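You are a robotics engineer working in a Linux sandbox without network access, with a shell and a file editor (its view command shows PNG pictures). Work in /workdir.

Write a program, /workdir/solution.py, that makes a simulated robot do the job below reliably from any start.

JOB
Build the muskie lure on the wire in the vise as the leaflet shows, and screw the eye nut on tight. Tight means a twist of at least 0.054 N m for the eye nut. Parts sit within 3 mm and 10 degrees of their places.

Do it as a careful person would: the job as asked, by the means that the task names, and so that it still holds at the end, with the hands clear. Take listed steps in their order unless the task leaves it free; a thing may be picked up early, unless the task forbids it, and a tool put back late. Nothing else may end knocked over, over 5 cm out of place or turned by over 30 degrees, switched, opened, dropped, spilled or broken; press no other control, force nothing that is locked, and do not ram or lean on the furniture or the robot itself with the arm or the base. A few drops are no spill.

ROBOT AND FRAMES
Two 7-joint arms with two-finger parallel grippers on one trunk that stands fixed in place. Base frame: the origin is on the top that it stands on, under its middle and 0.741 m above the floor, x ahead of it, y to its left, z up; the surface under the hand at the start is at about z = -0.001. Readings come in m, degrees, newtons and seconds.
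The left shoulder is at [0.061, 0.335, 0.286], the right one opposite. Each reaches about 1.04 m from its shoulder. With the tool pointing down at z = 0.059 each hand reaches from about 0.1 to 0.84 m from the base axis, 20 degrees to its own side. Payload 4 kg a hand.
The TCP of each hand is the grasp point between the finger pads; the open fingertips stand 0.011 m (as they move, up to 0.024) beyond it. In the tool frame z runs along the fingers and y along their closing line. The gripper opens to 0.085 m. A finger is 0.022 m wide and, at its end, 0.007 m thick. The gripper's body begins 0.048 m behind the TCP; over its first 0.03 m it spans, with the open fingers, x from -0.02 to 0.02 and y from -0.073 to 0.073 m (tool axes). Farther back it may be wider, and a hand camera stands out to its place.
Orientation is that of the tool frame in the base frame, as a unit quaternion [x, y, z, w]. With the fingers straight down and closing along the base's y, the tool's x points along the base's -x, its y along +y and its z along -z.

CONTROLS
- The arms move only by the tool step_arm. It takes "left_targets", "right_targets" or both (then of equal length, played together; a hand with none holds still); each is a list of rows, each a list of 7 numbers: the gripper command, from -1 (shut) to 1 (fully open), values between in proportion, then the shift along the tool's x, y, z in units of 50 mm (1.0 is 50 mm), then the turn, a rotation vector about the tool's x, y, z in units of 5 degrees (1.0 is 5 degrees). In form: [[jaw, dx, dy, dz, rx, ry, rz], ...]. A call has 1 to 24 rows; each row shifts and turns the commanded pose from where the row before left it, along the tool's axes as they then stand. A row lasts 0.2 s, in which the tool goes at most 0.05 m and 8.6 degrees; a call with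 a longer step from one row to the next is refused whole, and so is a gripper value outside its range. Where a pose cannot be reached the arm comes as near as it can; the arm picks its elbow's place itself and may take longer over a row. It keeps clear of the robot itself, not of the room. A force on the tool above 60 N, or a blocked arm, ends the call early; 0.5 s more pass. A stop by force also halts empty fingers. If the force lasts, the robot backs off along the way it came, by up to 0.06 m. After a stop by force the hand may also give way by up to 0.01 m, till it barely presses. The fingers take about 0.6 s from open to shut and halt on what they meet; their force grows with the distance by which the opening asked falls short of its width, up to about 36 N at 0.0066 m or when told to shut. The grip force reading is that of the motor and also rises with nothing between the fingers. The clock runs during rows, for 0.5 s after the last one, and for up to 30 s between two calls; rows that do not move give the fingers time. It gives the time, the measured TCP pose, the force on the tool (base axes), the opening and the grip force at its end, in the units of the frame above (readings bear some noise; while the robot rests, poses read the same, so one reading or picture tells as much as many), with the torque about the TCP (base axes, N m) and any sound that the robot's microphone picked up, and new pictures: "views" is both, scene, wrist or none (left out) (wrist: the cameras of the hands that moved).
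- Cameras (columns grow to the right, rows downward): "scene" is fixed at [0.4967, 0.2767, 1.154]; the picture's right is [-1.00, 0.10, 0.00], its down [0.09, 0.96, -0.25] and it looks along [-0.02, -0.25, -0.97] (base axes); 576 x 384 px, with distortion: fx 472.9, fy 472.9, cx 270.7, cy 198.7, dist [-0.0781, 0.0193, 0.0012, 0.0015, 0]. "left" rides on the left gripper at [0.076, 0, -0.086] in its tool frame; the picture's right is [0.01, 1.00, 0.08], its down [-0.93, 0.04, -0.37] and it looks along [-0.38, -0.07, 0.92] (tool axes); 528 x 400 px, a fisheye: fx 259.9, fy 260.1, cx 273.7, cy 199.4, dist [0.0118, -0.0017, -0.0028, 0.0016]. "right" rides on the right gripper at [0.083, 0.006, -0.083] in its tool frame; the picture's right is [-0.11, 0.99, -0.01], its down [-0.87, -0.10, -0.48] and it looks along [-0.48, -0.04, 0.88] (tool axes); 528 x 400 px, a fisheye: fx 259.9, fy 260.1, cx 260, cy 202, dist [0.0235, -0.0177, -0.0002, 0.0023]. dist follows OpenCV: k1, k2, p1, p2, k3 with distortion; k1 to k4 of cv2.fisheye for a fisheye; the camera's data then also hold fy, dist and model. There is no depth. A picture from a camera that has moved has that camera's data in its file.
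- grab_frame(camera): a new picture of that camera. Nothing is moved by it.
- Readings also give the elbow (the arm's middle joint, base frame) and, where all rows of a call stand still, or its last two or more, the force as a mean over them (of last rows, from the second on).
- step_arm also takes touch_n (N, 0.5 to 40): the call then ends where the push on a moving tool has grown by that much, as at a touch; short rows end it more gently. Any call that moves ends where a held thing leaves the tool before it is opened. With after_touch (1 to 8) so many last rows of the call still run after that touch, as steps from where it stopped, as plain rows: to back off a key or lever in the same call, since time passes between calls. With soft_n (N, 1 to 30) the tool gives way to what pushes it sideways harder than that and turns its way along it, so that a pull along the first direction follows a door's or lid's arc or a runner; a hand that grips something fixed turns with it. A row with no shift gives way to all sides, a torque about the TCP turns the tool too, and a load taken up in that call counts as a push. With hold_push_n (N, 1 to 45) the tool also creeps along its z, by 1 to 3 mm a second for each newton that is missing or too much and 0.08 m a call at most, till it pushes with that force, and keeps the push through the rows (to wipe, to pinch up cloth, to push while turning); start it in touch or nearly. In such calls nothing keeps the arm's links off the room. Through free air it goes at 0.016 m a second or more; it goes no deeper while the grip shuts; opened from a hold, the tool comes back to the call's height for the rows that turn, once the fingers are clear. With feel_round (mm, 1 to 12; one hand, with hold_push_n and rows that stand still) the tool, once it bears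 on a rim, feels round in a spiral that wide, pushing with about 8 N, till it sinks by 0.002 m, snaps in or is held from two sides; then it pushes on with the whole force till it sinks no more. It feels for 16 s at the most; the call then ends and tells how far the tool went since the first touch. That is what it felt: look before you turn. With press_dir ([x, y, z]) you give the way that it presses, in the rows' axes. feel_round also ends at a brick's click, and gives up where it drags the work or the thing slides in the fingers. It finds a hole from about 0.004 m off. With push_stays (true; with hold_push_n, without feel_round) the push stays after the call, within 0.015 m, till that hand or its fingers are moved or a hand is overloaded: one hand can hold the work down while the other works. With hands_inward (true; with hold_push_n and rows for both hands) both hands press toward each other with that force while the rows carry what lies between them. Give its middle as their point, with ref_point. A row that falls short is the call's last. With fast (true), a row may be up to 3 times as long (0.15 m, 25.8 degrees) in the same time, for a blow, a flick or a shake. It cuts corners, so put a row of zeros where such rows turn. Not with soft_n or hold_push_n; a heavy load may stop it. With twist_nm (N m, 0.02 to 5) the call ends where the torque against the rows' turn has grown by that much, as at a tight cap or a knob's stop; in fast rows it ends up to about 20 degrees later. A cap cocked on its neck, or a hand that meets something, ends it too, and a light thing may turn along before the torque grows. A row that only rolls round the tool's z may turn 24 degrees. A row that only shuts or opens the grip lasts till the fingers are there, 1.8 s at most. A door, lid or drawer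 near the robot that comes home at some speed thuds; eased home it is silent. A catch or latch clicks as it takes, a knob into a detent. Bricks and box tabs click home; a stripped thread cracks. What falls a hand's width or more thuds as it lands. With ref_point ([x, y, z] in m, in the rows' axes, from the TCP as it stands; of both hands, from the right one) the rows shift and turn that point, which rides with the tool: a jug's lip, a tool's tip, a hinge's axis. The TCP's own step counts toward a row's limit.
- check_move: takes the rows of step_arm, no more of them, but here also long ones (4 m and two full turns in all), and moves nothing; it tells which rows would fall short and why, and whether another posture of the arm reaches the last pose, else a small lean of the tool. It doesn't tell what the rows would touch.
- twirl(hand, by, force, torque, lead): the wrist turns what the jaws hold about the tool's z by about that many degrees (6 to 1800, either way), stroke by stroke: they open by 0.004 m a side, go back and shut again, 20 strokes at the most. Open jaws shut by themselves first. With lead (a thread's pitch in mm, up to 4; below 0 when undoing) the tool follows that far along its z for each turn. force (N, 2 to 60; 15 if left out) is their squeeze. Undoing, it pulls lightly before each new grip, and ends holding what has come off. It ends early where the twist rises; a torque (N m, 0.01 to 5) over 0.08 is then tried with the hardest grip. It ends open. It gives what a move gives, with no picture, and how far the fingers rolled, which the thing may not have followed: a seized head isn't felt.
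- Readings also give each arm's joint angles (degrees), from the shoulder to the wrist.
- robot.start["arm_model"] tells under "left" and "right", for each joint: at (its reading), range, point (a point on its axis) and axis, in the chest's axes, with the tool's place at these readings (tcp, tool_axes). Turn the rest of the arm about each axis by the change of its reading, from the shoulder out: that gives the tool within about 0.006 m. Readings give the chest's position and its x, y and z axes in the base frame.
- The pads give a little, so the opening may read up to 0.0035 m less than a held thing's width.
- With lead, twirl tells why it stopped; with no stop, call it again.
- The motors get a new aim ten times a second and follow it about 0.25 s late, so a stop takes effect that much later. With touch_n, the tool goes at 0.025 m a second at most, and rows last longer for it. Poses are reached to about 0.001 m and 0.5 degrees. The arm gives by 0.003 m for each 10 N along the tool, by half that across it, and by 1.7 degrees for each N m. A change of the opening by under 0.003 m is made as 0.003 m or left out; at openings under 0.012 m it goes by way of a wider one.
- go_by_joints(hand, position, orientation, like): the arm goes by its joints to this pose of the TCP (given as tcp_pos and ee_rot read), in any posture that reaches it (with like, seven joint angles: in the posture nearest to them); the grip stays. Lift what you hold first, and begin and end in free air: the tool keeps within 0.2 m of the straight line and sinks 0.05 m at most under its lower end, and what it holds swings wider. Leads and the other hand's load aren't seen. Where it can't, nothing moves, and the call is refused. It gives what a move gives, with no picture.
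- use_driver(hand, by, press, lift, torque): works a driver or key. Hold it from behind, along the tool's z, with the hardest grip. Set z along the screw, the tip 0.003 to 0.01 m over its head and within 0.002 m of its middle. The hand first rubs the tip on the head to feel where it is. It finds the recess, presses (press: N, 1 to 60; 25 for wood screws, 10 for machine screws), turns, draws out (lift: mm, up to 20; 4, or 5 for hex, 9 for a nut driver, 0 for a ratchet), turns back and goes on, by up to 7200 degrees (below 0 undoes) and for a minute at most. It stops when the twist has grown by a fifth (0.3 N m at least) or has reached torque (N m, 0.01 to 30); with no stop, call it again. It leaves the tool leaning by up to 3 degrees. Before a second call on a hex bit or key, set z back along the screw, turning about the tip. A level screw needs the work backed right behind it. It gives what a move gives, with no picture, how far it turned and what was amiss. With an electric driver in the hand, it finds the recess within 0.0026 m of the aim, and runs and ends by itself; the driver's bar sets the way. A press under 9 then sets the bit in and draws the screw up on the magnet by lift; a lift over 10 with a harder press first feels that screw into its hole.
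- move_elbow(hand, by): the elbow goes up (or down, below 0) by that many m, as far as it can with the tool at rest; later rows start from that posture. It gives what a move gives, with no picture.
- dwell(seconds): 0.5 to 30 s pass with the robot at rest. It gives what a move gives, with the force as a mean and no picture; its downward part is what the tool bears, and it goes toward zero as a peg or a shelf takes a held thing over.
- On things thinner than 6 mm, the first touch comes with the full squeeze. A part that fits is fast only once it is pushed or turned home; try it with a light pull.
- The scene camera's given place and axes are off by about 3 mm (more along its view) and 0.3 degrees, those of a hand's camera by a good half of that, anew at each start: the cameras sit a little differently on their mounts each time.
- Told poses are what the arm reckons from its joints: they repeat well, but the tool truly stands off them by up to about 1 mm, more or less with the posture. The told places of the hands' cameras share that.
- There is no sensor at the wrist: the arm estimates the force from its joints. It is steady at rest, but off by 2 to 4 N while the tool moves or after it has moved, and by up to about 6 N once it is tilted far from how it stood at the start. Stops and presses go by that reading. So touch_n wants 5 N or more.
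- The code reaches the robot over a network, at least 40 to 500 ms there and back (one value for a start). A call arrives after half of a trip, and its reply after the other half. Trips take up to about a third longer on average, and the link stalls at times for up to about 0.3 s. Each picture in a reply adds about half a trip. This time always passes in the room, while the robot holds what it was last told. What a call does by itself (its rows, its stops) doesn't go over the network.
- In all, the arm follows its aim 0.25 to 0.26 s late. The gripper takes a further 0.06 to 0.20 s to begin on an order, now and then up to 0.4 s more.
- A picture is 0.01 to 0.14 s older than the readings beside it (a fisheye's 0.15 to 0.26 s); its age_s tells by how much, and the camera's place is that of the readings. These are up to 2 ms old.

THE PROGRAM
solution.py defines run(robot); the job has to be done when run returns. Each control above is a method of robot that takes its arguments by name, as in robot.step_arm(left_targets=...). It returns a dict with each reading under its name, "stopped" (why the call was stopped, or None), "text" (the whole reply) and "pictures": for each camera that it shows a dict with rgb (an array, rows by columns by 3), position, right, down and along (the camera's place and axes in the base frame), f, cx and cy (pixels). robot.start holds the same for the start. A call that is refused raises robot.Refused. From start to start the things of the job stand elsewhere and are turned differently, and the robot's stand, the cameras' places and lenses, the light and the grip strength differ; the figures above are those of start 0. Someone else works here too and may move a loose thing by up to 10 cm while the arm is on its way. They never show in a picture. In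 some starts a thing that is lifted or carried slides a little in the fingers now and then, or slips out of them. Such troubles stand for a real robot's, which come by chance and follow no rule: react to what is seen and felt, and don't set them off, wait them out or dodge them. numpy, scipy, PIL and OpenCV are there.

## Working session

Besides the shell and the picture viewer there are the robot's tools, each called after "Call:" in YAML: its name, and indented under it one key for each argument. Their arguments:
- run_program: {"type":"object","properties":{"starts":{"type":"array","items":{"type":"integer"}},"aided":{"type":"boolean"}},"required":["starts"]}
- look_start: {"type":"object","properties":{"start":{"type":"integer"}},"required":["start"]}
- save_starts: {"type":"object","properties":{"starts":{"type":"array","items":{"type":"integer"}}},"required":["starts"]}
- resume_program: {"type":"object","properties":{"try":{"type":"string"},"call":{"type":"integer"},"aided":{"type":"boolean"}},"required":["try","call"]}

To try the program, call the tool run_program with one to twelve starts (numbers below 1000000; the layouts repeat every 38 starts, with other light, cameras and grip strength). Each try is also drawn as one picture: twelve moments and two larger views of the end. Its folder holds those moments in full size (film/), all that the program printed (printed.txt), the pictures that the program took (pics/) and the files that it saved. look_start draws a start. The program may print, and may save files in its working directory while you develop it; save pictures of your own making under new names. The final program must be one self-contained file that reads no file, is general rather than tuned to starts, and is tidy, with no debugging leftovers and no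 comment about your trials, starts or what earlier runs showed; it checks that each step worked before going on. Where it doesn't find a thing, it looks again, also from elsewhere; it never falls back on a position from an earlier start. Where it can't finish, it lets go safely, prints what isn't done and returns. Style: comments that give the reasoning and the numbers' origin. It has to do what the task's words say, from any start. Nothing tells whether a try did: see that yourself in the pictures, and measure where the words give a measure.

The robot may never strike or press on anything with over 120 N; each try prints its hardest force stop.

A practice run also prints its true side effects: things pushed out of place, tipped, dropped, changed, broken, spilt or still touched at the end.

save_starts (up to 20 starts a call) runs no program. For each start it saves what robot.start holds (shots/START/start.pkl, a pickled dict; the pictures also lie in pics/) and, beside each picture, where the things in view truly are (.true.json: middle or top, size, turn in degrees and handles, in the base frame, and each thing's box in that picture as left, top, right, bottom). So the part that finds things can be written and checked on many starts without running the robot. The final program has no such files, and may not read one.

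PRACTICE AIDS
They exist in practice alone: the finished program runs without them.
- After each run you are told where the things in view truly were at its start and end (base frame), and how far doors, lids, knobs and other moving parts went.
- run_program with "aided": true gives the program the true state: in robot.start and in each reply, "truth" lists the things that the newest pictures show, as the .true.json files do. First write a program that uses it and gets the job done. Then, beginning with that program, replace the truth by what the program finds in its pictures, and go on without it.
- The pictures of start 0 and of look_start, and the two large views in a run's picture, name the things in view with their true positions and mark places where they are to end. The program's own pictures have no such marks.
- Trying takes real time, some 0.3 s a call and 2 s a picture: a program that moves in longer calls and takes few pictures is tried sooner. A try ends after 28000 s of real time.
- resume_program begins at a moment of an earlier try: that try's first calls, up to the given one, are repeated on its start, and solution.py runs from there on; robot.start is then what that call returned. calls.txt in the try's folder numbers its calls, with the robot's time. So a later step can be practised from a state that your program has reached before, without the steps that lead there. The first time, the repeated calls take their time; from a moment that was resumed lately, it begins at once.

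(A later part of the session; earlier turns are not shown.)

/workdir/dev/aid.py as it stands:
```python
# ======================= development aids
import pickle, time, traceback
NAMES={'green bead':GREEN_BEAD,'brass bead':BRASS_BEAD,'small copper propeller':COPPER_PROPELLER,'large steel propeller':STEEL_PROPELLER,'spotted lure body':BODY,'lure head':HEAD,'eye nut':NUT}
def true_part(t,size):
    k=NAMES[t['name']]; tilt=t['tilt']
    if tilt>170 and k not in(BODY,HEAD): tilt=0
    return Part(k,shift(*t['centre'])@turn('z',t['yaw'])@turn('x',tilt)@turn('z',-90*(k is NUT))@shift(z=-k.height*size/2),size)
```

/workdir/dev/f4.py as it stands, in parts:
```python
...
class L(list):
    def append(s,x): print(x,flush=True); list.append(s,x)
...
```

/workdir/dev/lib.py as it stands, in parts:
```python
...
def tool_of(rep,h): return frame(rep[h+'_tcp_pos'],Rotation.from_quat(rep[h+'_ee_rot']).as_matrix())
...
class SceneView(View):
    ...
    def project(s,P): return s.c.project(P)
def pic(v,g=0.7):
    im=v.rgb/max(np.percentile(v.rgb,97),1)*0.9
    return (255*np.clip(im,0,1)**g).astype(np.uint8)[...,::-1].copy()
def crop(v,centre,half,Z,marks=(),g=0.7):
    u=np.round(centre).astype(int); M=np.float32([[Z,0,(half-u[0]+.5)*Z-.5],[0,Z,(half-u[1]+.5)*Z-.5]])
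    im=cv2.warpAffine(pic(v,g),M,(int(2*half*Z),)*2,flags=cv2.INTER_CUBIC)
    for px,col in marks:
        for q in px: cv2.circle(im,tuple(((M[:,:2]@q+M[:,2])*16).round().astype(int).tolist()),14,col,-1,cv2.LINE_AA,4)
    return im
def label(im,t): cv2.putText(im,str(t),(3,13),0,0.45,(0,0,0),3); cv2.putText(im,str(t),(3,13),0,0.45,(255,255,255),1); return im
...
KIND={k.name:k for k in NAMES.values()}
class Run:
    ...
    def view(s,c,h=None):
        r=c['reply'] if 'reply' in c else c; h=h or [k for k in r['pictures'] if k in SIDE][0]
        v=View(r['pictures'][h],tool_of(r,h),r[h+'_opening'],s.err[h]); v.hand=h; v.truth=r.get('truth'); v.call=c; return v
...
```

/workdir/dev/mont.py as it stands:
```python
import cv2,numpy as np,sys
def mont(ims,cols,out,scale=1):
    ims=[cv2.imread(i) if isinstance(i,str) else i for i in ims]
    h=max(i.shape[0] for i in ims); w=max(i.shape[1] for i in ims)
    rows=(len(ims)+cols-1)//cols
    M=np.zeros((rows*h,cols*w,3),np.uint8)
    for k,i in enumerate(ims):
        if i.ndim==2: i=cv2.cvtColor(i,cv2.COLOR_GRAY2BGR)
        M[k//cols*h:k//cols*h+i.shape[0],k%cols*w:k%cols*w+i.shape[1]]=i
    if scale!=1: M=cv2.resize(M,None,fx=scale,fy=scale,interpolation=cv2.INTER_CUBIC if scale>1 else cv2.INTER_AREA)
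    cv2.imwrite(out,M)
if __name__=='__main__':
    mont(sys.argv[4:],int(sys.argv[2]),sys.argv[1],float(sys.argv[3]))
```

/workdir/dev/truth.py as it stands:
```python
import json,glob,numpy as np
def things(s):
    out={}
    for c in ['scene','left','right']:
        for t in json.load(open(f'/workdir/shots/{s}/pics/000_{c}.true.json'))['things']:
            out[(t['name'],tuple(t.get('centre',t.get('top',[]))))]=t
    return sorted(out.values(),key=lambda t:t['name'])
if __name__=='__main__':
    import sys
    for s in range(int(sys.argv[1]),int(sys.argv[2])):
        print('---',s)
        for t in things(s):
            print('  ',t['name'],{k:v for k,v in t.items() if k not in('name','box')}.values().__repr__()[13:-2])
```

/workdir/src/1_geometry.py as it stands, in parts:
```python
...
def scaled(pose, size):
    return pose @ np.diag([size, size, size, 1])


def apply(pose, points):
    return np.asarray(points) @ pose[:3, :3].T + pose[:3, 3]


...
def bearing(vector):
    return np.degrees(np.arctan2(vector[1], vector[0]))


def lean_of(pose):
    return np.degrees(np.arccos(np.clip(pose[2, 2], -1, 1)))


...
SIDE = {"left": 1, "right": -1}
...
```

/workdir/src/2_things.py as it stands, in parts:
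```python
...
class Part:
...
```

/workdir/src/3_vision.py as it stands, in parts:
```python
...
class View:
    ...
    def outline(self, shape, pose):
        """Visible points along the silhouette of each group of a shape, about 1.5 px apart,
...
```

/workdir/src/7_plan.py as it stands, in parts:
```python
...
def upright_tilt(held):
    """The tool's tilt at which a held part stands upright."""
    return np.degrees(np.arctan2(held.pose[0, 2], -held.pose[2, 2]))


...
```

Call:
run_program:
  starts: [2001,2002,2004,2006,2007,2008,2009,2011,2012,2014,2015,2017]
  aided: true

```text
start 2001: the program ran to its end; ended at 1092 s after 570 calls; force stops 0; side effects: none; picture: runs/038_start2001/film.png
truly, at the start (base frame, m): green bead middle [0.17, -0.383, 0.003], turned 2.0 degrees; small copper propeller middle [0.15, 0.027, 0.001], turned 115.0 degrees; brass bead middle [0.169, -0.042, 0.001], turned -79.0 degrees; spotted lure body middle [0.379, -0.17, 0.032], turned 156.0 degrees; brass bead middle [0.335, -0.218, 0.001], turned 152.0 degrees; lure head middle [0.313, -0.082, 0.01], turned -103.0 degrees; large steel propeller middle [0.406, -0.088, 0.001], turned 122.0 degrees; eye nut middle [0.385, 0.123, 0.016], turned -7.0 degrees; lure leaflet middle [0.45, -0.445, 0.127], turned -95.0 degrees
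truly, at the end (base frame, m): green bead middle [0.243, -0.066, 0.047], turned 25.0 degrees; small copper propeller middle [0.243, -0.066, 0.061], turned 82.0 degrees; brass bead middle [0.243, -0.065, 0.073], turned -62.0 degrees; spotted lure body middle [0.242, -0.065, 0.116], turned 143.0 degrees; brass bead middle [0.242, -0.065, 0.159], turned 135.0 degrees; lure head middle [0.241, -0.066, 0.181], turned 63.0 degrees; large steel propeller middle [0.243, -0.065, 0.204], turned 80.0 degrees; eye nut middle [0.242, -0.066, 0.229], turned 119.0 degrees
survey 106 size 1.066 table -0.0060 vise [ 0.2422 -0.0662] 80.2 []
153 green r -44  c7
213 coppe r 0  c2
   laid, lean 0
270 coppe r 44  c8
332 brass r -44  c6
400 spott l 0  c3
452 brass l 25  c3
511 red h r -35  c8
592 steel l 0  c3
649 eye n l 35  c5
   sunk 3.1
  986 stroke {'stopped': 'the grip shut on nothing'}
1046 rolled 1988 ['S', 2, 'S', 1, 'S']
The lure is built and its eye nut is tight.

start 2002: the program ran to its end; ended at 1178 s after 637 calls; force stops 0; side effects: none; picture: runs/038_start2002/film.png
truly, at the start (base frame, m): green bead middle [0.105, -0.059, 0.005], turned -20.0 degrees; small copper propeller middle [0.222, 0.368, 0.004], turned 83.0 degrees; brass bead middle [0.034, 0.061, 0.004], turned -5.0 degrees; spotted lure body middle [0.309, -0.314, 0.032], turned 145.0 degrees; brass bead middle [0.08, -0.146, 0.004], turned -24.0 degrees; lure head middle [0.384, 0.277, 0.026], turned 133.0 degrees; large steel propeller middle [0.194, 0.145, 0.004], turned 166.0 degrees; eye nut middle [0.37, 0.167, 0.017], turned -113.0 degrees; peg board middle [0.368, 0.226, 0.009], turned -94.0 degrees; lure leaflet middle [0.583, -0.258, 0.142], turned -75.0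 degrees
truly, at the end (base frame, m): spotted lure body middle [0.23, 0.029, 0.107], turned 127.0 degrees; brass bead middle [0.231, 0.029, 0.146], turned -26.0 degrees; lure head middle [0.229, 0.03, 0.166], turned 164.0 degrees; large steel propeller middle [0.231, 0.03, 0.186], turned 83.0 degrees; eye nut middle [0.23, 0.03, 0.208], turned -92.0 degrees
survey 110 size 0.955 table -0.0021 vise [0.2314 0.0288] 86.4 []
160 green r 53  c5
   sunk 1.8
228 coppe r 12  c1
   laid, lean 0
292 coppe l -44  c8
367 brass r 57  c10
  379 pick {'right hand out of reach, approached as far as the arm can': "row 1 (row 1: the arm would meet the robot's bo
   laid, lean 0
428 brass r 53  c4
495 spott l -44  c4
551 brass l 25  c3
610 red h r 25  c2
652 steel r 12  c3
   askew -7 0
718 eye n r 35  c5
   sunk 1.8
  1077 stroke {'stopped': 'the grip shut on nothing'}
1113 rolled 2090 ['S', 1, 'S', 0, 'S']
  1151 refused it found no way there; nothing moved [-39   8   4  63  54  20  -8]
  1151 refused it found no way there; nothing moved [-33  13   3  73  70  -4 -11]
The lure is built and its eye nut is tight.

start 2004: the program ran to its end; ended at 1072 s after 586 calls; force stops 0; side effects: none; picture: runs/038_start2004/film.png
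truly, at the start (base frame, m): green bead middle [0.621, 0.09, 0.002], turned 95.0 degrees; small copper propeller middle [0.579, 0.22, 0.001], turned -21.0 degrees; spotted lure body middle [0.421, -0.005, 0.032], turned -106.0 degrees; brass bead middle [0.513, 0.162, 0.011], turned -179.0 degrees; lure head middle [0.666, 0.048, 0.011], turned -92.0 degrees; large steel propeller middle [0.337, -0.035, 0.001], turned -136.0 degrees; eye nut middle [0.725, -0.063, 0.001], turned 106.0 degrees; lure leaflet middle [0.426, -0.182, 0.124], turned -172.0 degrees; peg board middle [0.34, 0.1, 0.017], turned -165.0 degrees
truly, at the end (base frame, m): green bead middle [0.55, 0.145, 0.047], turned -30.0 degrees; small copper propeller middle [0.55, 0.145, 0.06], turned 15.0 degrees; brass bead middle [0.55, 0.145, 0.072], turned 137.0 degrees; spotted lure body middle [0.549, 0.145, 0.115], turned -73.0 degrees; brass bead middle [0.549, 0.145, 0.157], turned 176.0 degrees; lure head middle [0.549, 0.145, 0.179], turned -112.0 degrees; large steel propeller middle [0.549, 0.145, 0.201], turned -170.0 degrees; eye nut middle [0.55, 0.145, 0.226], turned -33.0 degrees
survey 75 size 1.049 table -0.0057 vise [0.5489 0.1451] 10.5 []
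115 green l 57  c5
189 coppe r 53  c6
253 brass l 53  c3
302 spott l 0  c3
354 brass r 57  c5
405 red h l 0  c2
450 steel l 25  c3
500 eye n r 12  c1
   laid, lean 103
579 eye n l 44  c4
   sunk 1.5
  978 stroke {'stopped': 'the grip shut on nothing'}
1024 rolled 2556 ['S', 0, 'S', 0, 'S']
The lure is built and its eye nut is tight.

start 2006: the program ran to its end; ended at 1338 s after 661 calls; force stops 0; side effects: none; picture: runs/038_start2006/film.png
truly, at the start (base frame, m): green bead middle [0.5, 0.114, 0.006], turned 175.0 degrees; small copper propeller middle [0.668, -0.019, 0.005], turned -126.0 degrees; brass bead middle [0.71, 0.038, 0.005], turned -70.0 degrees; spotted lure body middle [0.684, -0.081, 0.033], turned 139.0 degrees; brass bead middle [0.52, 0.013, 0.005], turned 79.0 degrees; lure head middle [0.795, -0.017, 0.027], turned 158.0 degrees; large steel propeller middle [0.577, 0.016, 0.005], turned -44.0 degrees; eye nut middle [0.674, 0.082, 0.004], turned 117.0 degrees; lure leaflet middle [0.359, -0.193, 0.139], turned 171.0 degrees; peg board middle [0.395, 0.019, 0.019], turned 166.0 degrees
truly, at the end (base frame, m): green bead middle [0.613, 0.057, 0.046], turned -172.0 degrees; small copper propeller middle [0.614, 0.056, 0.059], turned 180.0 degrees; spotted lure body middle [0.613, 0.057, 0.108], turned 123.0 degrees; brass bead middle [0.613, 0.056, 0.07], turned 88.0 degrees; lure head middle [0.613, 0.056, 0.167], turned 122.0 degrees; large steel propeller middle [0.614, 0.056, 0.187], turned 176.0 degrees; eye nut middle [0.613, 0.056, 0.21], turned -146.0 degrees
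survey 89 size 0.958 table -0.0014 vise [0.614  0.0539] -1.8 []
137 eye n l 0  c2
   laid, lean 103
207 steel r -3 (0, -3.5, 11) c13
  228 pick {'stopped': 'stopped in row 6 (right hand): the held thing left the tool; the commanded pose is now the measur
At 228 s: the right arm was stopped: stopped in row 6 (right hand): the held thing left the tool; the commanded pose is now the measured one.
314 green l 57  c3
381 coppe r 0  c4
   laid, lean 0
451 coppe r 44  c5
   askew -9 53
534 brass r 44  c5
597 spott l -44  c3
656 brass r 25  c4
711 red h l 35  c3
763 steel l -12  c7
836 eye n r 35  c6
   sunk 2.8
  1254 stroke {'stopped': 'the grip shut on nothing'}
1293 rolled 2063 ['S', 1, 'S', 1, 'S']
The lure is built and its eye nut is tight.

start 2007: the program ran to its end; ended at 1031 s after 604 calls; force stops 0; side effects: none; picture: runs/038_start2007/film.png
truly, at the start (base frame, m): green bead middle [0.841, 0.021, 0.0], turned -109.0 degrees; small copper propeller middle [0.407, 0.009, -0.001], turned 108.0 degrees; brass bead middle [0.197, -0.037, 0.013], turned -56.0 degrees; spotted lure body middle [0.722, -0.211, 0.028], turned 161.0 degrees; lure head middle [0.555, 0.1, 0.008], turned 69.0 degrees; large steel propeller middle [0.533, -0.133, -0.001], turned -137.0 degrees; eye nut middle [0.433, -0.119, -0.001], turned -176.0 degrees; peg board middle [0.273, -0.031, 0.004], turned 5.0 degrees
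truly, at the end (base frame, m): small copper propeller middle [0.528, -0.043, 0.054], turned 0.0 degrees; spotted lure body middle [0.526, -0.043, 0.104], turned 131.0 degrees; lure head middle [0.526, -0.042, 0.164], turned 55.0 degrees; large steel propeller middle [0.527, -0.042, 0.184], turned -178.0 degrees; eye nut middle [0.527, -0.043, 0.208], turned -104.0 degrees
survey 92 size 0.972 table -0.0064 vise [ 0.5262 -0.0425] 2.2 []
139 green l 44  c4
208 coppe r 44  c6
   askew -9 -35
294 brass r 44  c4
354 spott l 44  c3
   sunk 1.5
   sunk 0.2
   sunk 4.0
   sunk 0.9
   sunk 1.1
   sunk 1.3
455 brass l 25  c2
498 red h l 25  c2
551 steel l 25  c2
  597 refused it found no way there; nothing moved [-15  28   1  41 -55  27   7]
  597 refused it found no way there; nothing moved [ -4  32   1  41 -69  11   8]
616 eye n r 57  c8
   sunk 3.2
1001 rolled 2054 [180, 71, 'S', 2, 'S']
The lure is built and its eye nut is tight.

start 2008: the program ran to its end; ended at 1064 s after 601 calls; force stops 0; side effects: none; picture: runs/038_start2008/film.png
truly, at the start (base frame, m): green bead middle [0.251, -0.215, 0.006], turned 96.0 degrees; small copper propeller middle [0.273, 0.128, 0.01], turned 67.0 degrees; brass bead middle [0.156, 0.092, 0.004], turned -148.0 degrees; spotted lure body middle [0.313, -0.139, 0.048], turned -17.0 degrees; brass bead middle [0.164, -0.241, 0.004], turned 33.0 degrees; lure head middle [0.398, 0.394, 0.014], turned -176.0 degrees; large steel propeller middle [0.205, 0.007, 0.005], turned -86.0 degrees; eye nut middle [0.309, 0.366, 0.004], turned 149.0 degrees; peg board middle [0.333, -0.139, 0.02], turned -124.0 degrees; lure leaflet middle [0.625, -0.2, 0.126], turned -88.0 degrees
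truly, at the end (base frame, m): green bead middle [0.284, 0.081, 0.048], turned 138.0 degrees; small copper propeller middle [0.284, 0.082, 0.06], turned 80.0 degrees; spotted lure body middle [0.284, 0.08, 0.112], turned -27.0 degrees; brass bead middle [0.285, 0.081, 0.072], turned 12.0 degrees; lure head middle [0.285, 0.082, 0.173], turned 142.0 degrees; large steel propeller middle [0.284, 0.08, 0.194], turned -100.0 degrees; eye nut middle [0.285, 0.081, 0.217], turned -134.0 degrees
survey 93 size 0.992 table -0.0005 vise [0.2838 0.0811] 81.1 []
140 coppe r 0 (0, 2.5, 2.5) c9
   laid, lean 0
197 green r 61  c9
262 coppe r 44  c10
   askew -6 -25
364 brass l 44  c5
413 spott l 53  c4
477 brass r 25  c3
520 red h r 25  c3
580 steel l -12  c4
629 eye n l 44  c7
   sunk 3.1
1047 rolled 2404 [180, 32, 'S', 0, 'S']
The lure is built and its eye nut is tight.

start 2009: the program ran to its end; ended at 987 s after 572 calls; force stops 0; side effects: none; picture: runs/038_start2009/film.png
truly, at the start (base frame, m): green bead middle [0.644, -0.182, 0.013], turned -64.0 degrees; small copper propeller middle [0.622, -0.279, 0.002], turned 10.0 degrees; brass bead middle [0.542, -0.175, 0.002], turned 64.0 degrees; spotted lure body middle [0.877, -0.13, 0.046], turned 176.0 degrees; brass bead middle [0.821, -0.152, 0.016], turned -75.0 degrees; lure head middle [0.564, -0.047, 0.011], turned -25.0 degrees; large steel propeller middle [0.66, -0.058, 0.002], turned -28.0 degrees; eye nut middle [0.418, -0.072, 0.016], turned 18.0 degrees; peg board middle [0.414, -0.044, 0.007], turned -34.0 degrees; yellow enamel can middle [0.209, 0.324, 0.023], turned 77.0 degrees
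truly, at the end (base frame, m): green bead middle [0.62, -0.16, 0.046], turned -30.0 degrees; small copper propeller middle [0.62, -0.161, 0.059], turned -11.0 degrees; brass bead middle [0.62, -0.161, 0.071], turned 39.0 degrees; spotted lure body middle [0.621, -0.162, 0.112], turned -150.0 degrees; brass bead middle [0.621, -0.161, 0.154], turned -52.0 degrees; lure head middle [0.62, -0.161, 0.175], turned 7.0 degrees; large steel propeller middle [0.621, -0.16, 0.196], turned -12.0 degrees; eye nut middle [0.62, -0.161, 0.221], turned -69.0 degrees
survey 71 size 1.023 table -0.0048 vise [ 0.6202 -0.1616] 169.6 []
108 green r -12 (0, -2.5, 2.5) c10
  122 pick {'right hand out of reach, approached as far as the arm can': 'row 12 (row 12: joint 6 at its end (1 is at the
   laid, lean 0
164 green r 57  c4
224 coppe l 57  c5
  247 refused it found no way there; nothing moved [ 55  34   4  91 -78 -25  46]
  247 refused it found no way there; nothing moved [ 56  37   2  88 -89 -31  60]
  249 refused it found no way there; nothing moved [  56   40    0   85 -101  -38   74]
  249 refused it found no way there; nothing moved [  56   40    0   85 -101  -38   74]
296 brass l 57  c4
356 spott r 44  c3
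402 brass r 25  c3
444 red h r 0  c2
501 steel r 25  c2
549 eye n r 44  c4
   sunk 2.7
940 rolled 2281 [180, 31, 'S', 0, 'S']
The lure is built and its eye nut is tight.

start 2011: the program ran to its end; ended at 1569 s after 787 calls; force stops 0; side effects: none; picture: runs/038_start2011/film.png
truly, at the start (base frame, m): green bead middle [0.699, 0.06, -0.001], turned 97.0 degrees; small copper propeller middle [0.663, -0.202, -0.002], turned 119.0 degrees; brass bead middle [0.676, -0.039, 0.007], turned -115.0 degrees; spotted lure body middle [0.644, 0.014, 0.027], turned -179.0 degrees; brass bead middle [0.744, 0.081, -0.003], turned -36.0 degrees; lure head middle [0.862, 0.024, 0.007], turned -88.0 degrees; large steel propeller middle [0.378, -0.066, 0.012], turned -179.0 degrees; eye nut middle [0.601, 0.004, -0.003], turned 30.0 degrees
truly, at the end (base frame, m): small copper propeller middle [0.644, -0.041, 0.053], turned 175.0 degrees; spotted lure body middle [0.644, -0.04, 0.105], turned -20.0 degrees; lure head middle [0.644, -0.039, 0.165], turned -97.0 degrees; large steel propeller middle [0.643, -0.04, 0.186], turned 168.0 degrees; eye nut middle [0.644, -0.04, 0.209], turned 77.0 degrees
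survey 87 size 0.988 table -0.0075 vise [ 0.643  -0.0398] 170.4 []
132 eye n r 35 (1, 11, 11) c8
   laid, lean 103
189 brass r -12 (0, -2.5, 2.5) c11
  205 pick {'right hand out of reach, approached as far as the arm can': 'row 11 (row 11: joint 4 at its end (1 is at the
   laid, lean 0
251 green l 53  c4
320 coppe r 53  c5
At 390 s: the brass bead is not where it was seen.
481 brass l 44  c4
   sunk 3.3
549 spott l 53  c3
  562 pick {'stopped': 'stopped in row 4 (left hand): the held thing left the tool; the commanded pose is now the measure
At 562 s: the left arm was stopped: stopped in row 4 (left hand): the held thing left the tool; the commanded pose is now the measured one.
649 spott l -35  c5
  693 thread {'stopped': "stopped in row 6 (left hand): the force on the tool changed by as much as was asked; the commande
  694 thread {'heard': 'thud'}
At 697 s: the spotted body does not show in its place on the wire.
778 spott r -35  c5
   sunk -0.9
   sunk -1.7
872 brass l 25  c2
921 red h l 35  c2
979 steel l 12  c3
1047 eye n r 44  c4
   sunk 2.1
1522 rolled 2531 [180, 71, 'S', 2, 'S']
The lure is built and its eye nut is tight.

start 2012: the program ran to its end; ended at 1525 s after 698 calls; force stops 0; side effects: none; picture: runs/038_start2012/film.png
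truly, at the start (base frame, m): green bead middle [0.183, -0.105, 0.015], turned 59.0 degrees; small copper propeller middle [0.334, 0.235, 0.001], turned -117.0 degrees; brass bead middle [0.425, 0.379, 0.0], turned -78.0 degrees; spotted lure body middle [0.243, 0.004, 0.042], turned 114.0 degrees; brass bead middle [0.376, 0.191, 0.0], turned 40.0 degrees; lure head middle [0.271, 0.148, 0.008], turned -86.0 degrees; large steel propeller middle [0.275, 0.057, 0.001], turned -165.0 degrees; eye nut middle [0.382, 0.368, 0.0], turned 153.0 degrees; lure leaflet middle [0.506, -0.098, 0.122], turned -103.0 degrees; peg board middle [0.201, -0.083, 0.015], turned -79.0 degrees
truly, at the end (base frame, m): small copper propeller middle [0.215, 0.151, 0.054], turned 82.0 degrees; brass bead middle [0.216, 0.151, 0.065], turned -106.0 degrees; spotted lure body middle [0.216, 0.15, 0.105], turned 153.0 degrees; lure head middle [0.216, 0.15, 0.163], turned 35.0 degrees; large steel propeller middle [0.216, 0.151, 0.184], turned -97.0 degrees; eye nut middle [0.215, 0.15, 0.206], turned -40.0 degrees
survey 130 size 0.957 table -0.0044 vise [0.2149 0.1513] 83.4 []
192 green l 53  c7
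253 coppe l 44  c8
  277 refused it found no way there; nothing moved [ 30  -8   2 145  88  -1 -77]
  277 refused it found no way there; nothing moved [ 42 -10  -5 145  68  20 -83]
  280 refused it found no way there; nothing moved [ 54 -11 -13 145  47  40 -88]
  280 refused it found no way there; nothing moved [ 61  -4  -8 135  39  54 -99]
   askew 20 -25
379 brass r 44  c6
445 spott r 35  c4
502 brass r 25  c2
  519 pick {'stopped': 'stopped in row 6 (right hand): the held thing left the tool; the commanded pose is now the measur
At 519 s: the right arm was stopped: stopped in row 6 (right hand): the held thing left the tool; the commanded pose is now the measured one.
618 brass r 25  c4
682 red h r -25 (1, 11, 11) c5
   laid, lean 104
749 red h r -35  c7
824 steel r 0  c4
906 eye n l 44  c6
  931 refused it found no way there; nothing moved [ 15  -3 -13 145  42  27 -14]
  931 refused it found no way there; nothing moved [ 16  -2 -14 138  30  37 -15]
   sunk 2.1
  1388 stroke {'stopped': 'the grip shut on nothing'}
1482 rolled 2705 ['S', 206, 'S', 1, 'S']
The lure is built and its eye nut is tight.

start 2014: the program ran to its end; ended at 1182 s after 599 calls; force stops 0; side effects: none; picture: runs/038_start2014/film.png
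truly, at the start (base frame, m): green bead middle [0.436, -0.132, 0.006], turned 153.0 degrees; small copper propeller middle [0.568, -0.031, 0.005], turned -23.0 degrees; brass bead middle [0.689, -0.08, 0.005], turned -142.0 degrees; spotted lure body middle [0.532, -0.285, 0.035], turned -43.0 degrees; brass bead middle [0.356, -0.088, 0.005], turned -89.0 degrees; lure head middle [0.482, -0.111, 0.025], turned 149.0 degrees; large steel propeller middle [0.333, 0.082, 0.02], turned -137.0 degrees; eye nut middle [0.817, -0.257, 0.005], turned -2.0 degrees; peg board middle [0.369, 0.066, 0.021], turned 160.0 degrees; lure leaflet middle [0.216, -0.209, 0.133], turned 155.0 degrees
truly, at the end (base frame, m): green bead middle [0.515, -0.114, 0.05], turned 148.0 degrees; small copper propeller middle [0.515, -0.113, 0.063], turned -37.0 degrees; brass bead middle [0.516, -0.112, 0.075], turned -175.0 degrees; spotted lure body middle [0.515, -0.113, 0.116], turned -30.0 degrees; brass bead middle [0.515, -0.113, 0.158], turned -91.0 degrees; lure head middle [0.515, -0.113, 0.179], turned 123.0 degrees; large steel propeller middle [0.515, -0.113, 0.201], turned 148.0 degrees; eye nut middle [0.515, -0.113, 0.225], turned 0.0 degrees
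survey 87 size 1.029 table -0.0017 vise [ 0.5149 -0.1126] 147.4 []
140 red h l 61 (0, 11, 3) c8
   laid, lean 104
213 green r 57  c4
268 coppe r 53  c4
336 brass l 57  c3
397 spott r 0  c3
445 brass r 25  c3
493 red h r -44  c5
556 steel r 0  c3
608 eye n r 44  c9
   sunk 2.2
  1029 stroke {'stopped': 'the grip shut on nothing'}
1125 rolled 2640 ['S', 45, 'S', 42, 'S']
The lure is built and its eye nut is tight.

start 2015: the program ran to its end; ended at 1117 s after 664 calls; force stops 0; side effects: none; picture: runs/038_start2015/film.png
truly, at the start (base frame, m): green bead middle [0.303, 0.098, -0.002], turned -67.0 degrees; small copper propeller middle [0.177, 0.414, 0.011], turned -37.0 degrees; brass bead middle [0.188, 0.206, -0.004], turned -125.0 degrees; spotted lure body middle [0.281, -0.149, 0.026], turned 158.0 degrees; brass bead middle [0.302, 0.061, -0.004], turned -107.0 degrees; lure head middle [0.275, 0.446, 0.02], turned 26.0 degrees; large steel propeller middle [0.374, 0.017, 0.011], turned -109.0 degrees; eye nut middle [0.277, 0.232, -0.004], turned 33.0 degrees; peg board middle [0.352, -0.069, 0.012], turned -47.0 degrees; lure leaflet middle [0.612, -0.106, 0.13], turned -87.0 degrees
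truly, at the end (base frame, m): small copper propeller middle [0.257, 0.162, 0.053], turned -80.0 degrees; spotted lure body middle [0.257, 0.163, 0.106], turned 165.0 degrees; brass bead middle [0.257, 0.161, 0.147], turned -82.0 degrees; lure head middle [0.257, 0.162, 0.168], turned 50.0 degrees; large steel propeller middle [0.257, 0.163, 0.189], turned -80.0 degrees; eye nut middle [0.257, 0.162, 0.213], turned 14.0 degrees
truly, parts that move: end porch window turns from 0 (shut) to 80 (open) degrees: 0 at the start, 0 to 0 on the way, 0 at the end
survey 98 size 1.012 table -0.0110 vise [0.2571 0.1625] 99.6 []
140 eye n r 0 (1, 11, 3) c6
   laid, lean 103
206 green l 53  c6
275 coppe r 44  c9
   sunk 0.7
   sunk 1.6
   sunk -0.3
   sunk -0.0
   sunk -0.8
389 brass r 44  c6
452 spott l -44  c4
508 brass l 25  c3
567 red h r 25  c3
   sunk 2.8
   sunk 3.9
   sunk 1.8
645 steel r -12  c4
692 eye n r 44  c5
   sunk 3.4
1062 rolled 1984 [179, 12, 'S', 2, 'S']
   askew -5 35
The lure is built and its eye nut is tight.

start 2017: the program ran to its end; ended at 997 s after 523 calls; force stops 0; side effects: none; picture: runs/038_start2017/film.png
truly, at the start (base frame, m): green bead middle [0.615, 0.013, -0.002], turned 113.0 degrees; small copper propeller middle [0.332, -0.219, -0.003], turned 129.0 degrees; brass bead middle [0.373, -0.167, -0.004], turned 37.0 degrees; spotted lure body middle [0.378, -0.013, 0.024], turned -119.0 degrees; brass bead middle [0.588, -0.133, 0.01], turned 11.0 degrees; lure head middle [0.477, 0.002, 0.005], turned -30.0 degrees; large steel propeller middle [0.688, -0.005, -0.003], turned 177.0 degrees; eye nut middle [0.432, -0.042, -0.004], turned 127.0 degrees; peg board middle [0.222, -0.024, 0.002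], turned 5.0 degrees
truly, at the end (base frame, m): green bead middle [0.426, -0.105, 0.037], turned 77.0 degrees; small copper propeller middle [0.426, -0.105, 0.049], turned 171.0 degrees; brass bead middle [0.426, -0.105, 0.06], turned 29.0 degrees; spotted lure body middle [0.426, -0.105, 0.098], turned -124.0 degrees; lure head middle [0.426, -0.105, 0.155], turned -20.0 degrees; large steel propeller middle [0.425, -0.106, 0.175], turned 172.0 degrees; eye nut middle [0.426, -0.106, 0.197], turned 88.0 degrees
survey 92 size 0.936 table -0.0097 vise [ 0.4264 -0.1052] 173.9 []
144 green l 57  c4
204 coppe l 53  c6
260 brass l 57  c4
   sunk 3.7
340 spott r 0  c3
385 brass r 25  c3
432 red h r 25  c2
488 steel l 25  c2
546 eye n l 53  c5
   sunk 1.7
954 rolled 2200 [180, 2, 'S', 3, 'S']
The lure is built and its eye nut is tight.
```

```bash
cd /workdir/dev
cat > v9.py <<'EOF'
exec(open("/workdir/dev/lib.py").read())
for n in sys.argv[1:]:
    R=Run(n); print(n)
    tw=[c for c in R.calls if c['control']=='twirl']
    print([int(c['reply']['fingers rolled']) for c in tw])
    for c in tw[-6:]:
        r=c['reply']; h=c['args']['hand']; b=R.calls[c['n']-2]['reply']; a=R.calls[c['n']]['reply']
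        print(c['n'],'by %.0f rolled %.0f'%(c['args']['by'],r['fingers rolled']),'dt %.1f'%(r['time']-b['time']),'closing line %.0f -> %.0f'%(bearing(tool_of(b,h)[:3,1]),bearing(tool_of(r,h)[:3,1])),'z %.4f %.4f'%(b[h+'_tcp_pos'][2],r[h+'_tcp_pos'][2]),r[h+'_opening'],a[h+'_opening'],(r['stopped'] or '')[-20:])
    print([(t['centre'],t['yaw'],t['foot_top_z']) for c in R.calls[tw[-1]['n']:] for t in c['reply'].get('truth',[]) if c['reply'].get('pictures') and t['name']=='eye nut'][-1:])
EOF
python3 v9.py 038_start2014 033_start114 038_start2012 038_start2001
```

```text
038_start2014
[240, 192, 180, 179, 180, 180, 180, 180, 179, 181, 179, 180, 180, 143, 0, 45, 42]
532 by 180 rolled 180 dt 9.4 closing line -14 -> 165 z 0.2498 0.2498 0.0345 0.0345 
541 by 180 rolled 180 dt 9.4 closing line -15 -> 165 z 0.2488 0.2487 0.0345 0.0345 
550 by 180 rolled 143 dt 19.1 closing line -15 -> -116 z 0.2490 0.2455 0.0128 0.0128 grip shut on nothing
561 by 240 rolled 0 dt 11.1 closing line 64 -> 69 z 0.2494 0.2493 0.0188 0.0348 the torque asked for
567 by 240 rolled 45 dt 26.6 closing line 69 -> 65 z 0.2490 0.2486 0.0371 0.0339 the torque asked for
573 by 240 rolled 42 dt 26.9 closing line 65 -> 57 z 0.2482 0.2467 0.0383 0.0357 the torque asked for
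[([0.515, -0.113, 0.225], 0.0, [0.209, 0.242])]
033_start114
[240, 192, 180, 180, 180, 180, 180, 180, 179, 180, 180, 180, 180, 119, 2, 2]
523 by 180 rolled 180 dt 9.4 closing line -14 -> 166 z 0.2502 0.2503 0.0345 0.0345 
532 by 180 rolled 180 dt 9.3 closing line -14 -> 166 z 0.2505 0.2496 0.0345 0.0345 
542 by 180 rolled 180 dt 9.4 closing line -14 -> 166 z 0.2499 0.2498 0.0345 0.0345 
552 by 180 rolled 119 dt 18.6 closing line -14 -> -91 z 0.2502 0.2460 0.0107 0.0107 grip shut on nothing
563 by 240 rolled 2 dt 10.8 closing line 89 -> 92 z 0.2507 0.2502 0.0168 0.0348 the torque asked for
569 by 240 rolled 2 dt 11.2 closing line 92 -> 95 z 0.2501 0.2494 0.0157 0.0357 the torque asked for
[([0.515, -0.113, 0.225], 19.0, [0.209, 0.242])]
038_start2012
[215, 181, 180, 180, 180, 180, 181, 180, 179, 181, 179, 180, 181, 119, 2, 206, 1]
629 by 180 rolled 180 dt 9.6 closing line -88 -> 92 z 0.2307 0.2307 0.032 0.0352 
639 by 181 rolled 181 dt 9.3 closing line -88 -> 91 z 0.2301 0.2302 0.032 0.0352 
649 by 180 rolled 119 dt 18.5 closing line -89 -> -150 z 0.2293 0.2258 0.0102 0.0102 grip shut on nothing
661 by 240 rolled 2 dt 11.5 closing line 30 -> 33 z 0.2295 0.2291 0.016 0.0352 the torque asked for
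667 by 240 rolled 206 dt 32.8 closing line 33 -> -130 z 0.2298 0.2286 0.0349 0.0349 the torque asked for
673 by 138 rolled 1 dt 10.7 closing line -130 -> -130 z 0.2296 0.2297 0.0128 0.0349 the torque asked for
[([0.215, 0.15, 0.206], -40.0, [0.191, 0.222])]
038_start2001
[240, 186, 180, 180, 179, 181, 180, 180, 180, 180, 119, 2, 1]
500 by 180 rolled 180 dt 9.1 closing line -106 -> 74 z 0.2546 0.2542 0.0351 0.0351 
510 by 180 rolled 180 dt 9.4 closing line -106 -> 74 z 0.2547 0.2542 0.0351 0.0351 
520 by 180 rolled 180 dt 9.4 closing line -106 -> 75 z 0.2546 0.2543 0.0351 0.0351 
529 by 180 rolled 119 dt 19.0 closing line -105 -> -166 z 0.2535 0.2504 0.0097 0.0097 grip shut on nothing
540 by 240 rolled 2 dt 10.9 closing line 15 -> 26 z 0.2531 0.2527 0.0127 0.0348 the torque asked for
550 by 131 rolled 1 dt 10.9 closing line -154 -> -152 z 0.2535 0.2533 0.0127 0.0348 the torque asked for
[([0.242, -0.066, 0.229], 119.0, [0.212, 0.246])]
```

```bash
cd /workdir/dev && cat > w1.py <<'EOF'
exec(open("/workdir/dev/lib.py").read())
R=Run(sys.argv[1]); t0,t1=map(float,sys.argv[2:4]); ims=[]
for c in R.calls:
    r=c['reply']
    if t0<=r['time']<=t1:
        h=c['args'].get('hand') or [k for k in SIDE if k+'_targets' in c['args']][0]; T=tool_of(r,h)
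        if len(sys.argv)>4: print(c['n'],r['time'],c['who'].split('/')[-1],T[:3,3],r[h+'_opening'],r[h+'_contact_force'],'PIC' if r.get('pictures') else '')
        if r.get('pictures'):
            v=R.view(c); nx=R.calls[c['n']]
            if h in c['held'] and h in nx['held']:
                k=KIND[c['held'][h][0]]; before=Part(k,T@c['held'][h][1],R.bench.size); after=Part(k,T@nx['held'][h][1],R.bench.size)
                t=min((t for t in r['truth'] if NAMES.get(t['name']) is k),key=lambda t:norm(t['centre']-after.middle),default=None)
                tip=apply(scaled(nx['vise'],R.bench.size),(0,0,.211))
                print(c['n'],r['time'],'tilt %.0f'%upright_tilt(Part(k,nx['held'][h][1],1)),'true',t and (t['centre'],t['tilt']),'before',before.middle,'%.1f'%lean_of(before.pose),'after',after.middle,'%.1f'%lean_of(after.pose),'tip',tip)
                ims.append(label(crop(v,v.project((after.middle+tip)/2),110,2.2,[(v.outline(k.shape,after.model)[1][::2],(0,255,0)),(v.project(tip[None]),(0,0,255))]),c['n']))
            else: ims.append(label(pic(v),c['n']))
mont(ims,min(len(ims),3),'/workdir/view/a.png')
EOF
python3 w1.py 038_start2011 655 698 1
```

```text
333 655.8 pick [0.6606 0.0879 0.0183] 0.0366 [-0.7, 1.2, -1.2] 
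334 657.5 pick [0.6608 0.0879 0.0171] 0.0366 [-1.0, 1.4, 1.4] 
335 658.4 pick [0.6608 0.0879 0.0171] 0.0366 [-1.7, 1.9, 3.0] 
336 659.4 pick [0.6609 0.0879 0.017 ] 0.0374 [-2.9, 2.5, 5.8] 
337 660.3 pick [0.6609 0.0879 0.0171] 0.0366 [-1.7, 1.9, 3.1] 
338 661.4 pick [0.6609 0.0879 0.0171] 0.0366 [-1.7, 1.9, 2.9] PIC
339 662.9 pick [0.6602 0.0893 0.0171] 0.0366 [-0.1, 3.0, -0.6] 
340 664.2 pick [0.6596 0.0898 0.0177] 0.0296 [-0.6, 3.7, 2.2] 
341 666.3 pick [0.6597 0.0891 0.027 ] 0.0296 [0.1, 2.9, -1.9] 
342 668.2 pick [0.6602 0.0893 0.1395] 0.0296 [1.6, 1.9, -0.6] 
343 670.7 hover [0.6527 0.0439 0.2698] 0.0296 [-0.1, 0.1, -1.3] 
344 673.0 hover [ 0.645  -0.001   0.3214] 0.0296 [-1.5, 1.8, -1.5] 
345 675.3 hover [ 0.6373 -0.0451  0.2922] 0.0292 [-1.6, 0.7, -1.6] 
346 676.2 hover [ 0.6372 -0.045   0.2922] 0.0292 [-1.6, 0.8, -1.7] 
347 677.3 hover [ 0.6372 -0.045   0.2921] 0.0292 [-1.5, 0.8, -1.7] PIC
347 677.3 tilt 45 true ([0.644, -0.041, 0.26], 3) before [ 0.6441 -0.04    0.2607] 0.1 after [ 0.6468 -0.0382  0.2593] 3.3 tip [ 0.6437 -0.041   0.2009]
348 678.7 hover [ 0.636  -0.0469  0.2946] 0.0292 [-1.2, 0.5, -1.3] 
349 679.6 hover [ 0.6359 -0.0469  0.2943] 0.0292 [-1.3, 0.5, -1.4] 
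350 680.8 hover [ 0.6359 -0.0469  0.2944] 0.0292 [-1.2, 0.5, -1.4] PIC
350 680.8 tilt 44 true ([0.641, -0.044, 0.261], 5) before [ 0.644  -0.0411  0.261 ] 0.3 after [ 0.6445 -0.0408  0.2601] 1.4 tip [ 0.6437 -0.0407  0.2009]
351 682.1 find_tip [ 0.6358 -0.046   0.2772] 0.0292 [-0.5, 0.3, -0.9] 
352 683.0 find_tip [ 0.6357 -0.046   0.2724] 0.0292 [-2.4, 0.0, -2.1] 
353 684.0 find_tip [ 0.6357 -0.046   0.272 ] 0.0292 [-2.3, 0.4, -1.8] 
354 684.9 find_tip [ 0.6356 -0.0466  0.2705] 0.0292 [-2.2, 0.1, -3.0] 
355 685.8 find_tip [ 0.6357 -0.0464  0.2693] 0.0292 [-2.1, 0.4, -2.5] 
356 686.8 find_tip [ 0.6359 -0.0464  0.268 ] 0.0292 [-2.6, 0.9, -2.3] 
357 687.7 find_tip [ 0.6358 -0.0465  0.2668] 0.0292 [-2.6, 0.5, -2.3] 
358 688.6 find_tip [ 0.6357 -0.0463  0.2658] 0.0292 [-2.2, 1.1, -2.0] 
359 689.6 find_tip [ 0.6355 -0.0467  0.2647] 0.0292 [-2.3, 1.2, -2.3] 
360 690.5 find_tip [ 0.6354 -0.047   0.2638] 0.0292 [-0.9, 0.8, -0.9] 
361 693.0 thread [ 0.6307 -0.0509  0.2351] 0.0292 [-1.1, 1.7, -1.5] 
362 694.3 thread [ 0.6307 -0.0511  0.235 ] 0.0381 [-0.6, 1.9, -1.6] 
363 695.6 thread [ 0.6083 -0.0668  0.2637] 0.0381 [-0.3, 0.6, -2.0] 
364 696.8 thread [ 0.6083 -0.0668  0.2638] 0.0381 [-0.1, 0.5, -1.9] PIC
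```

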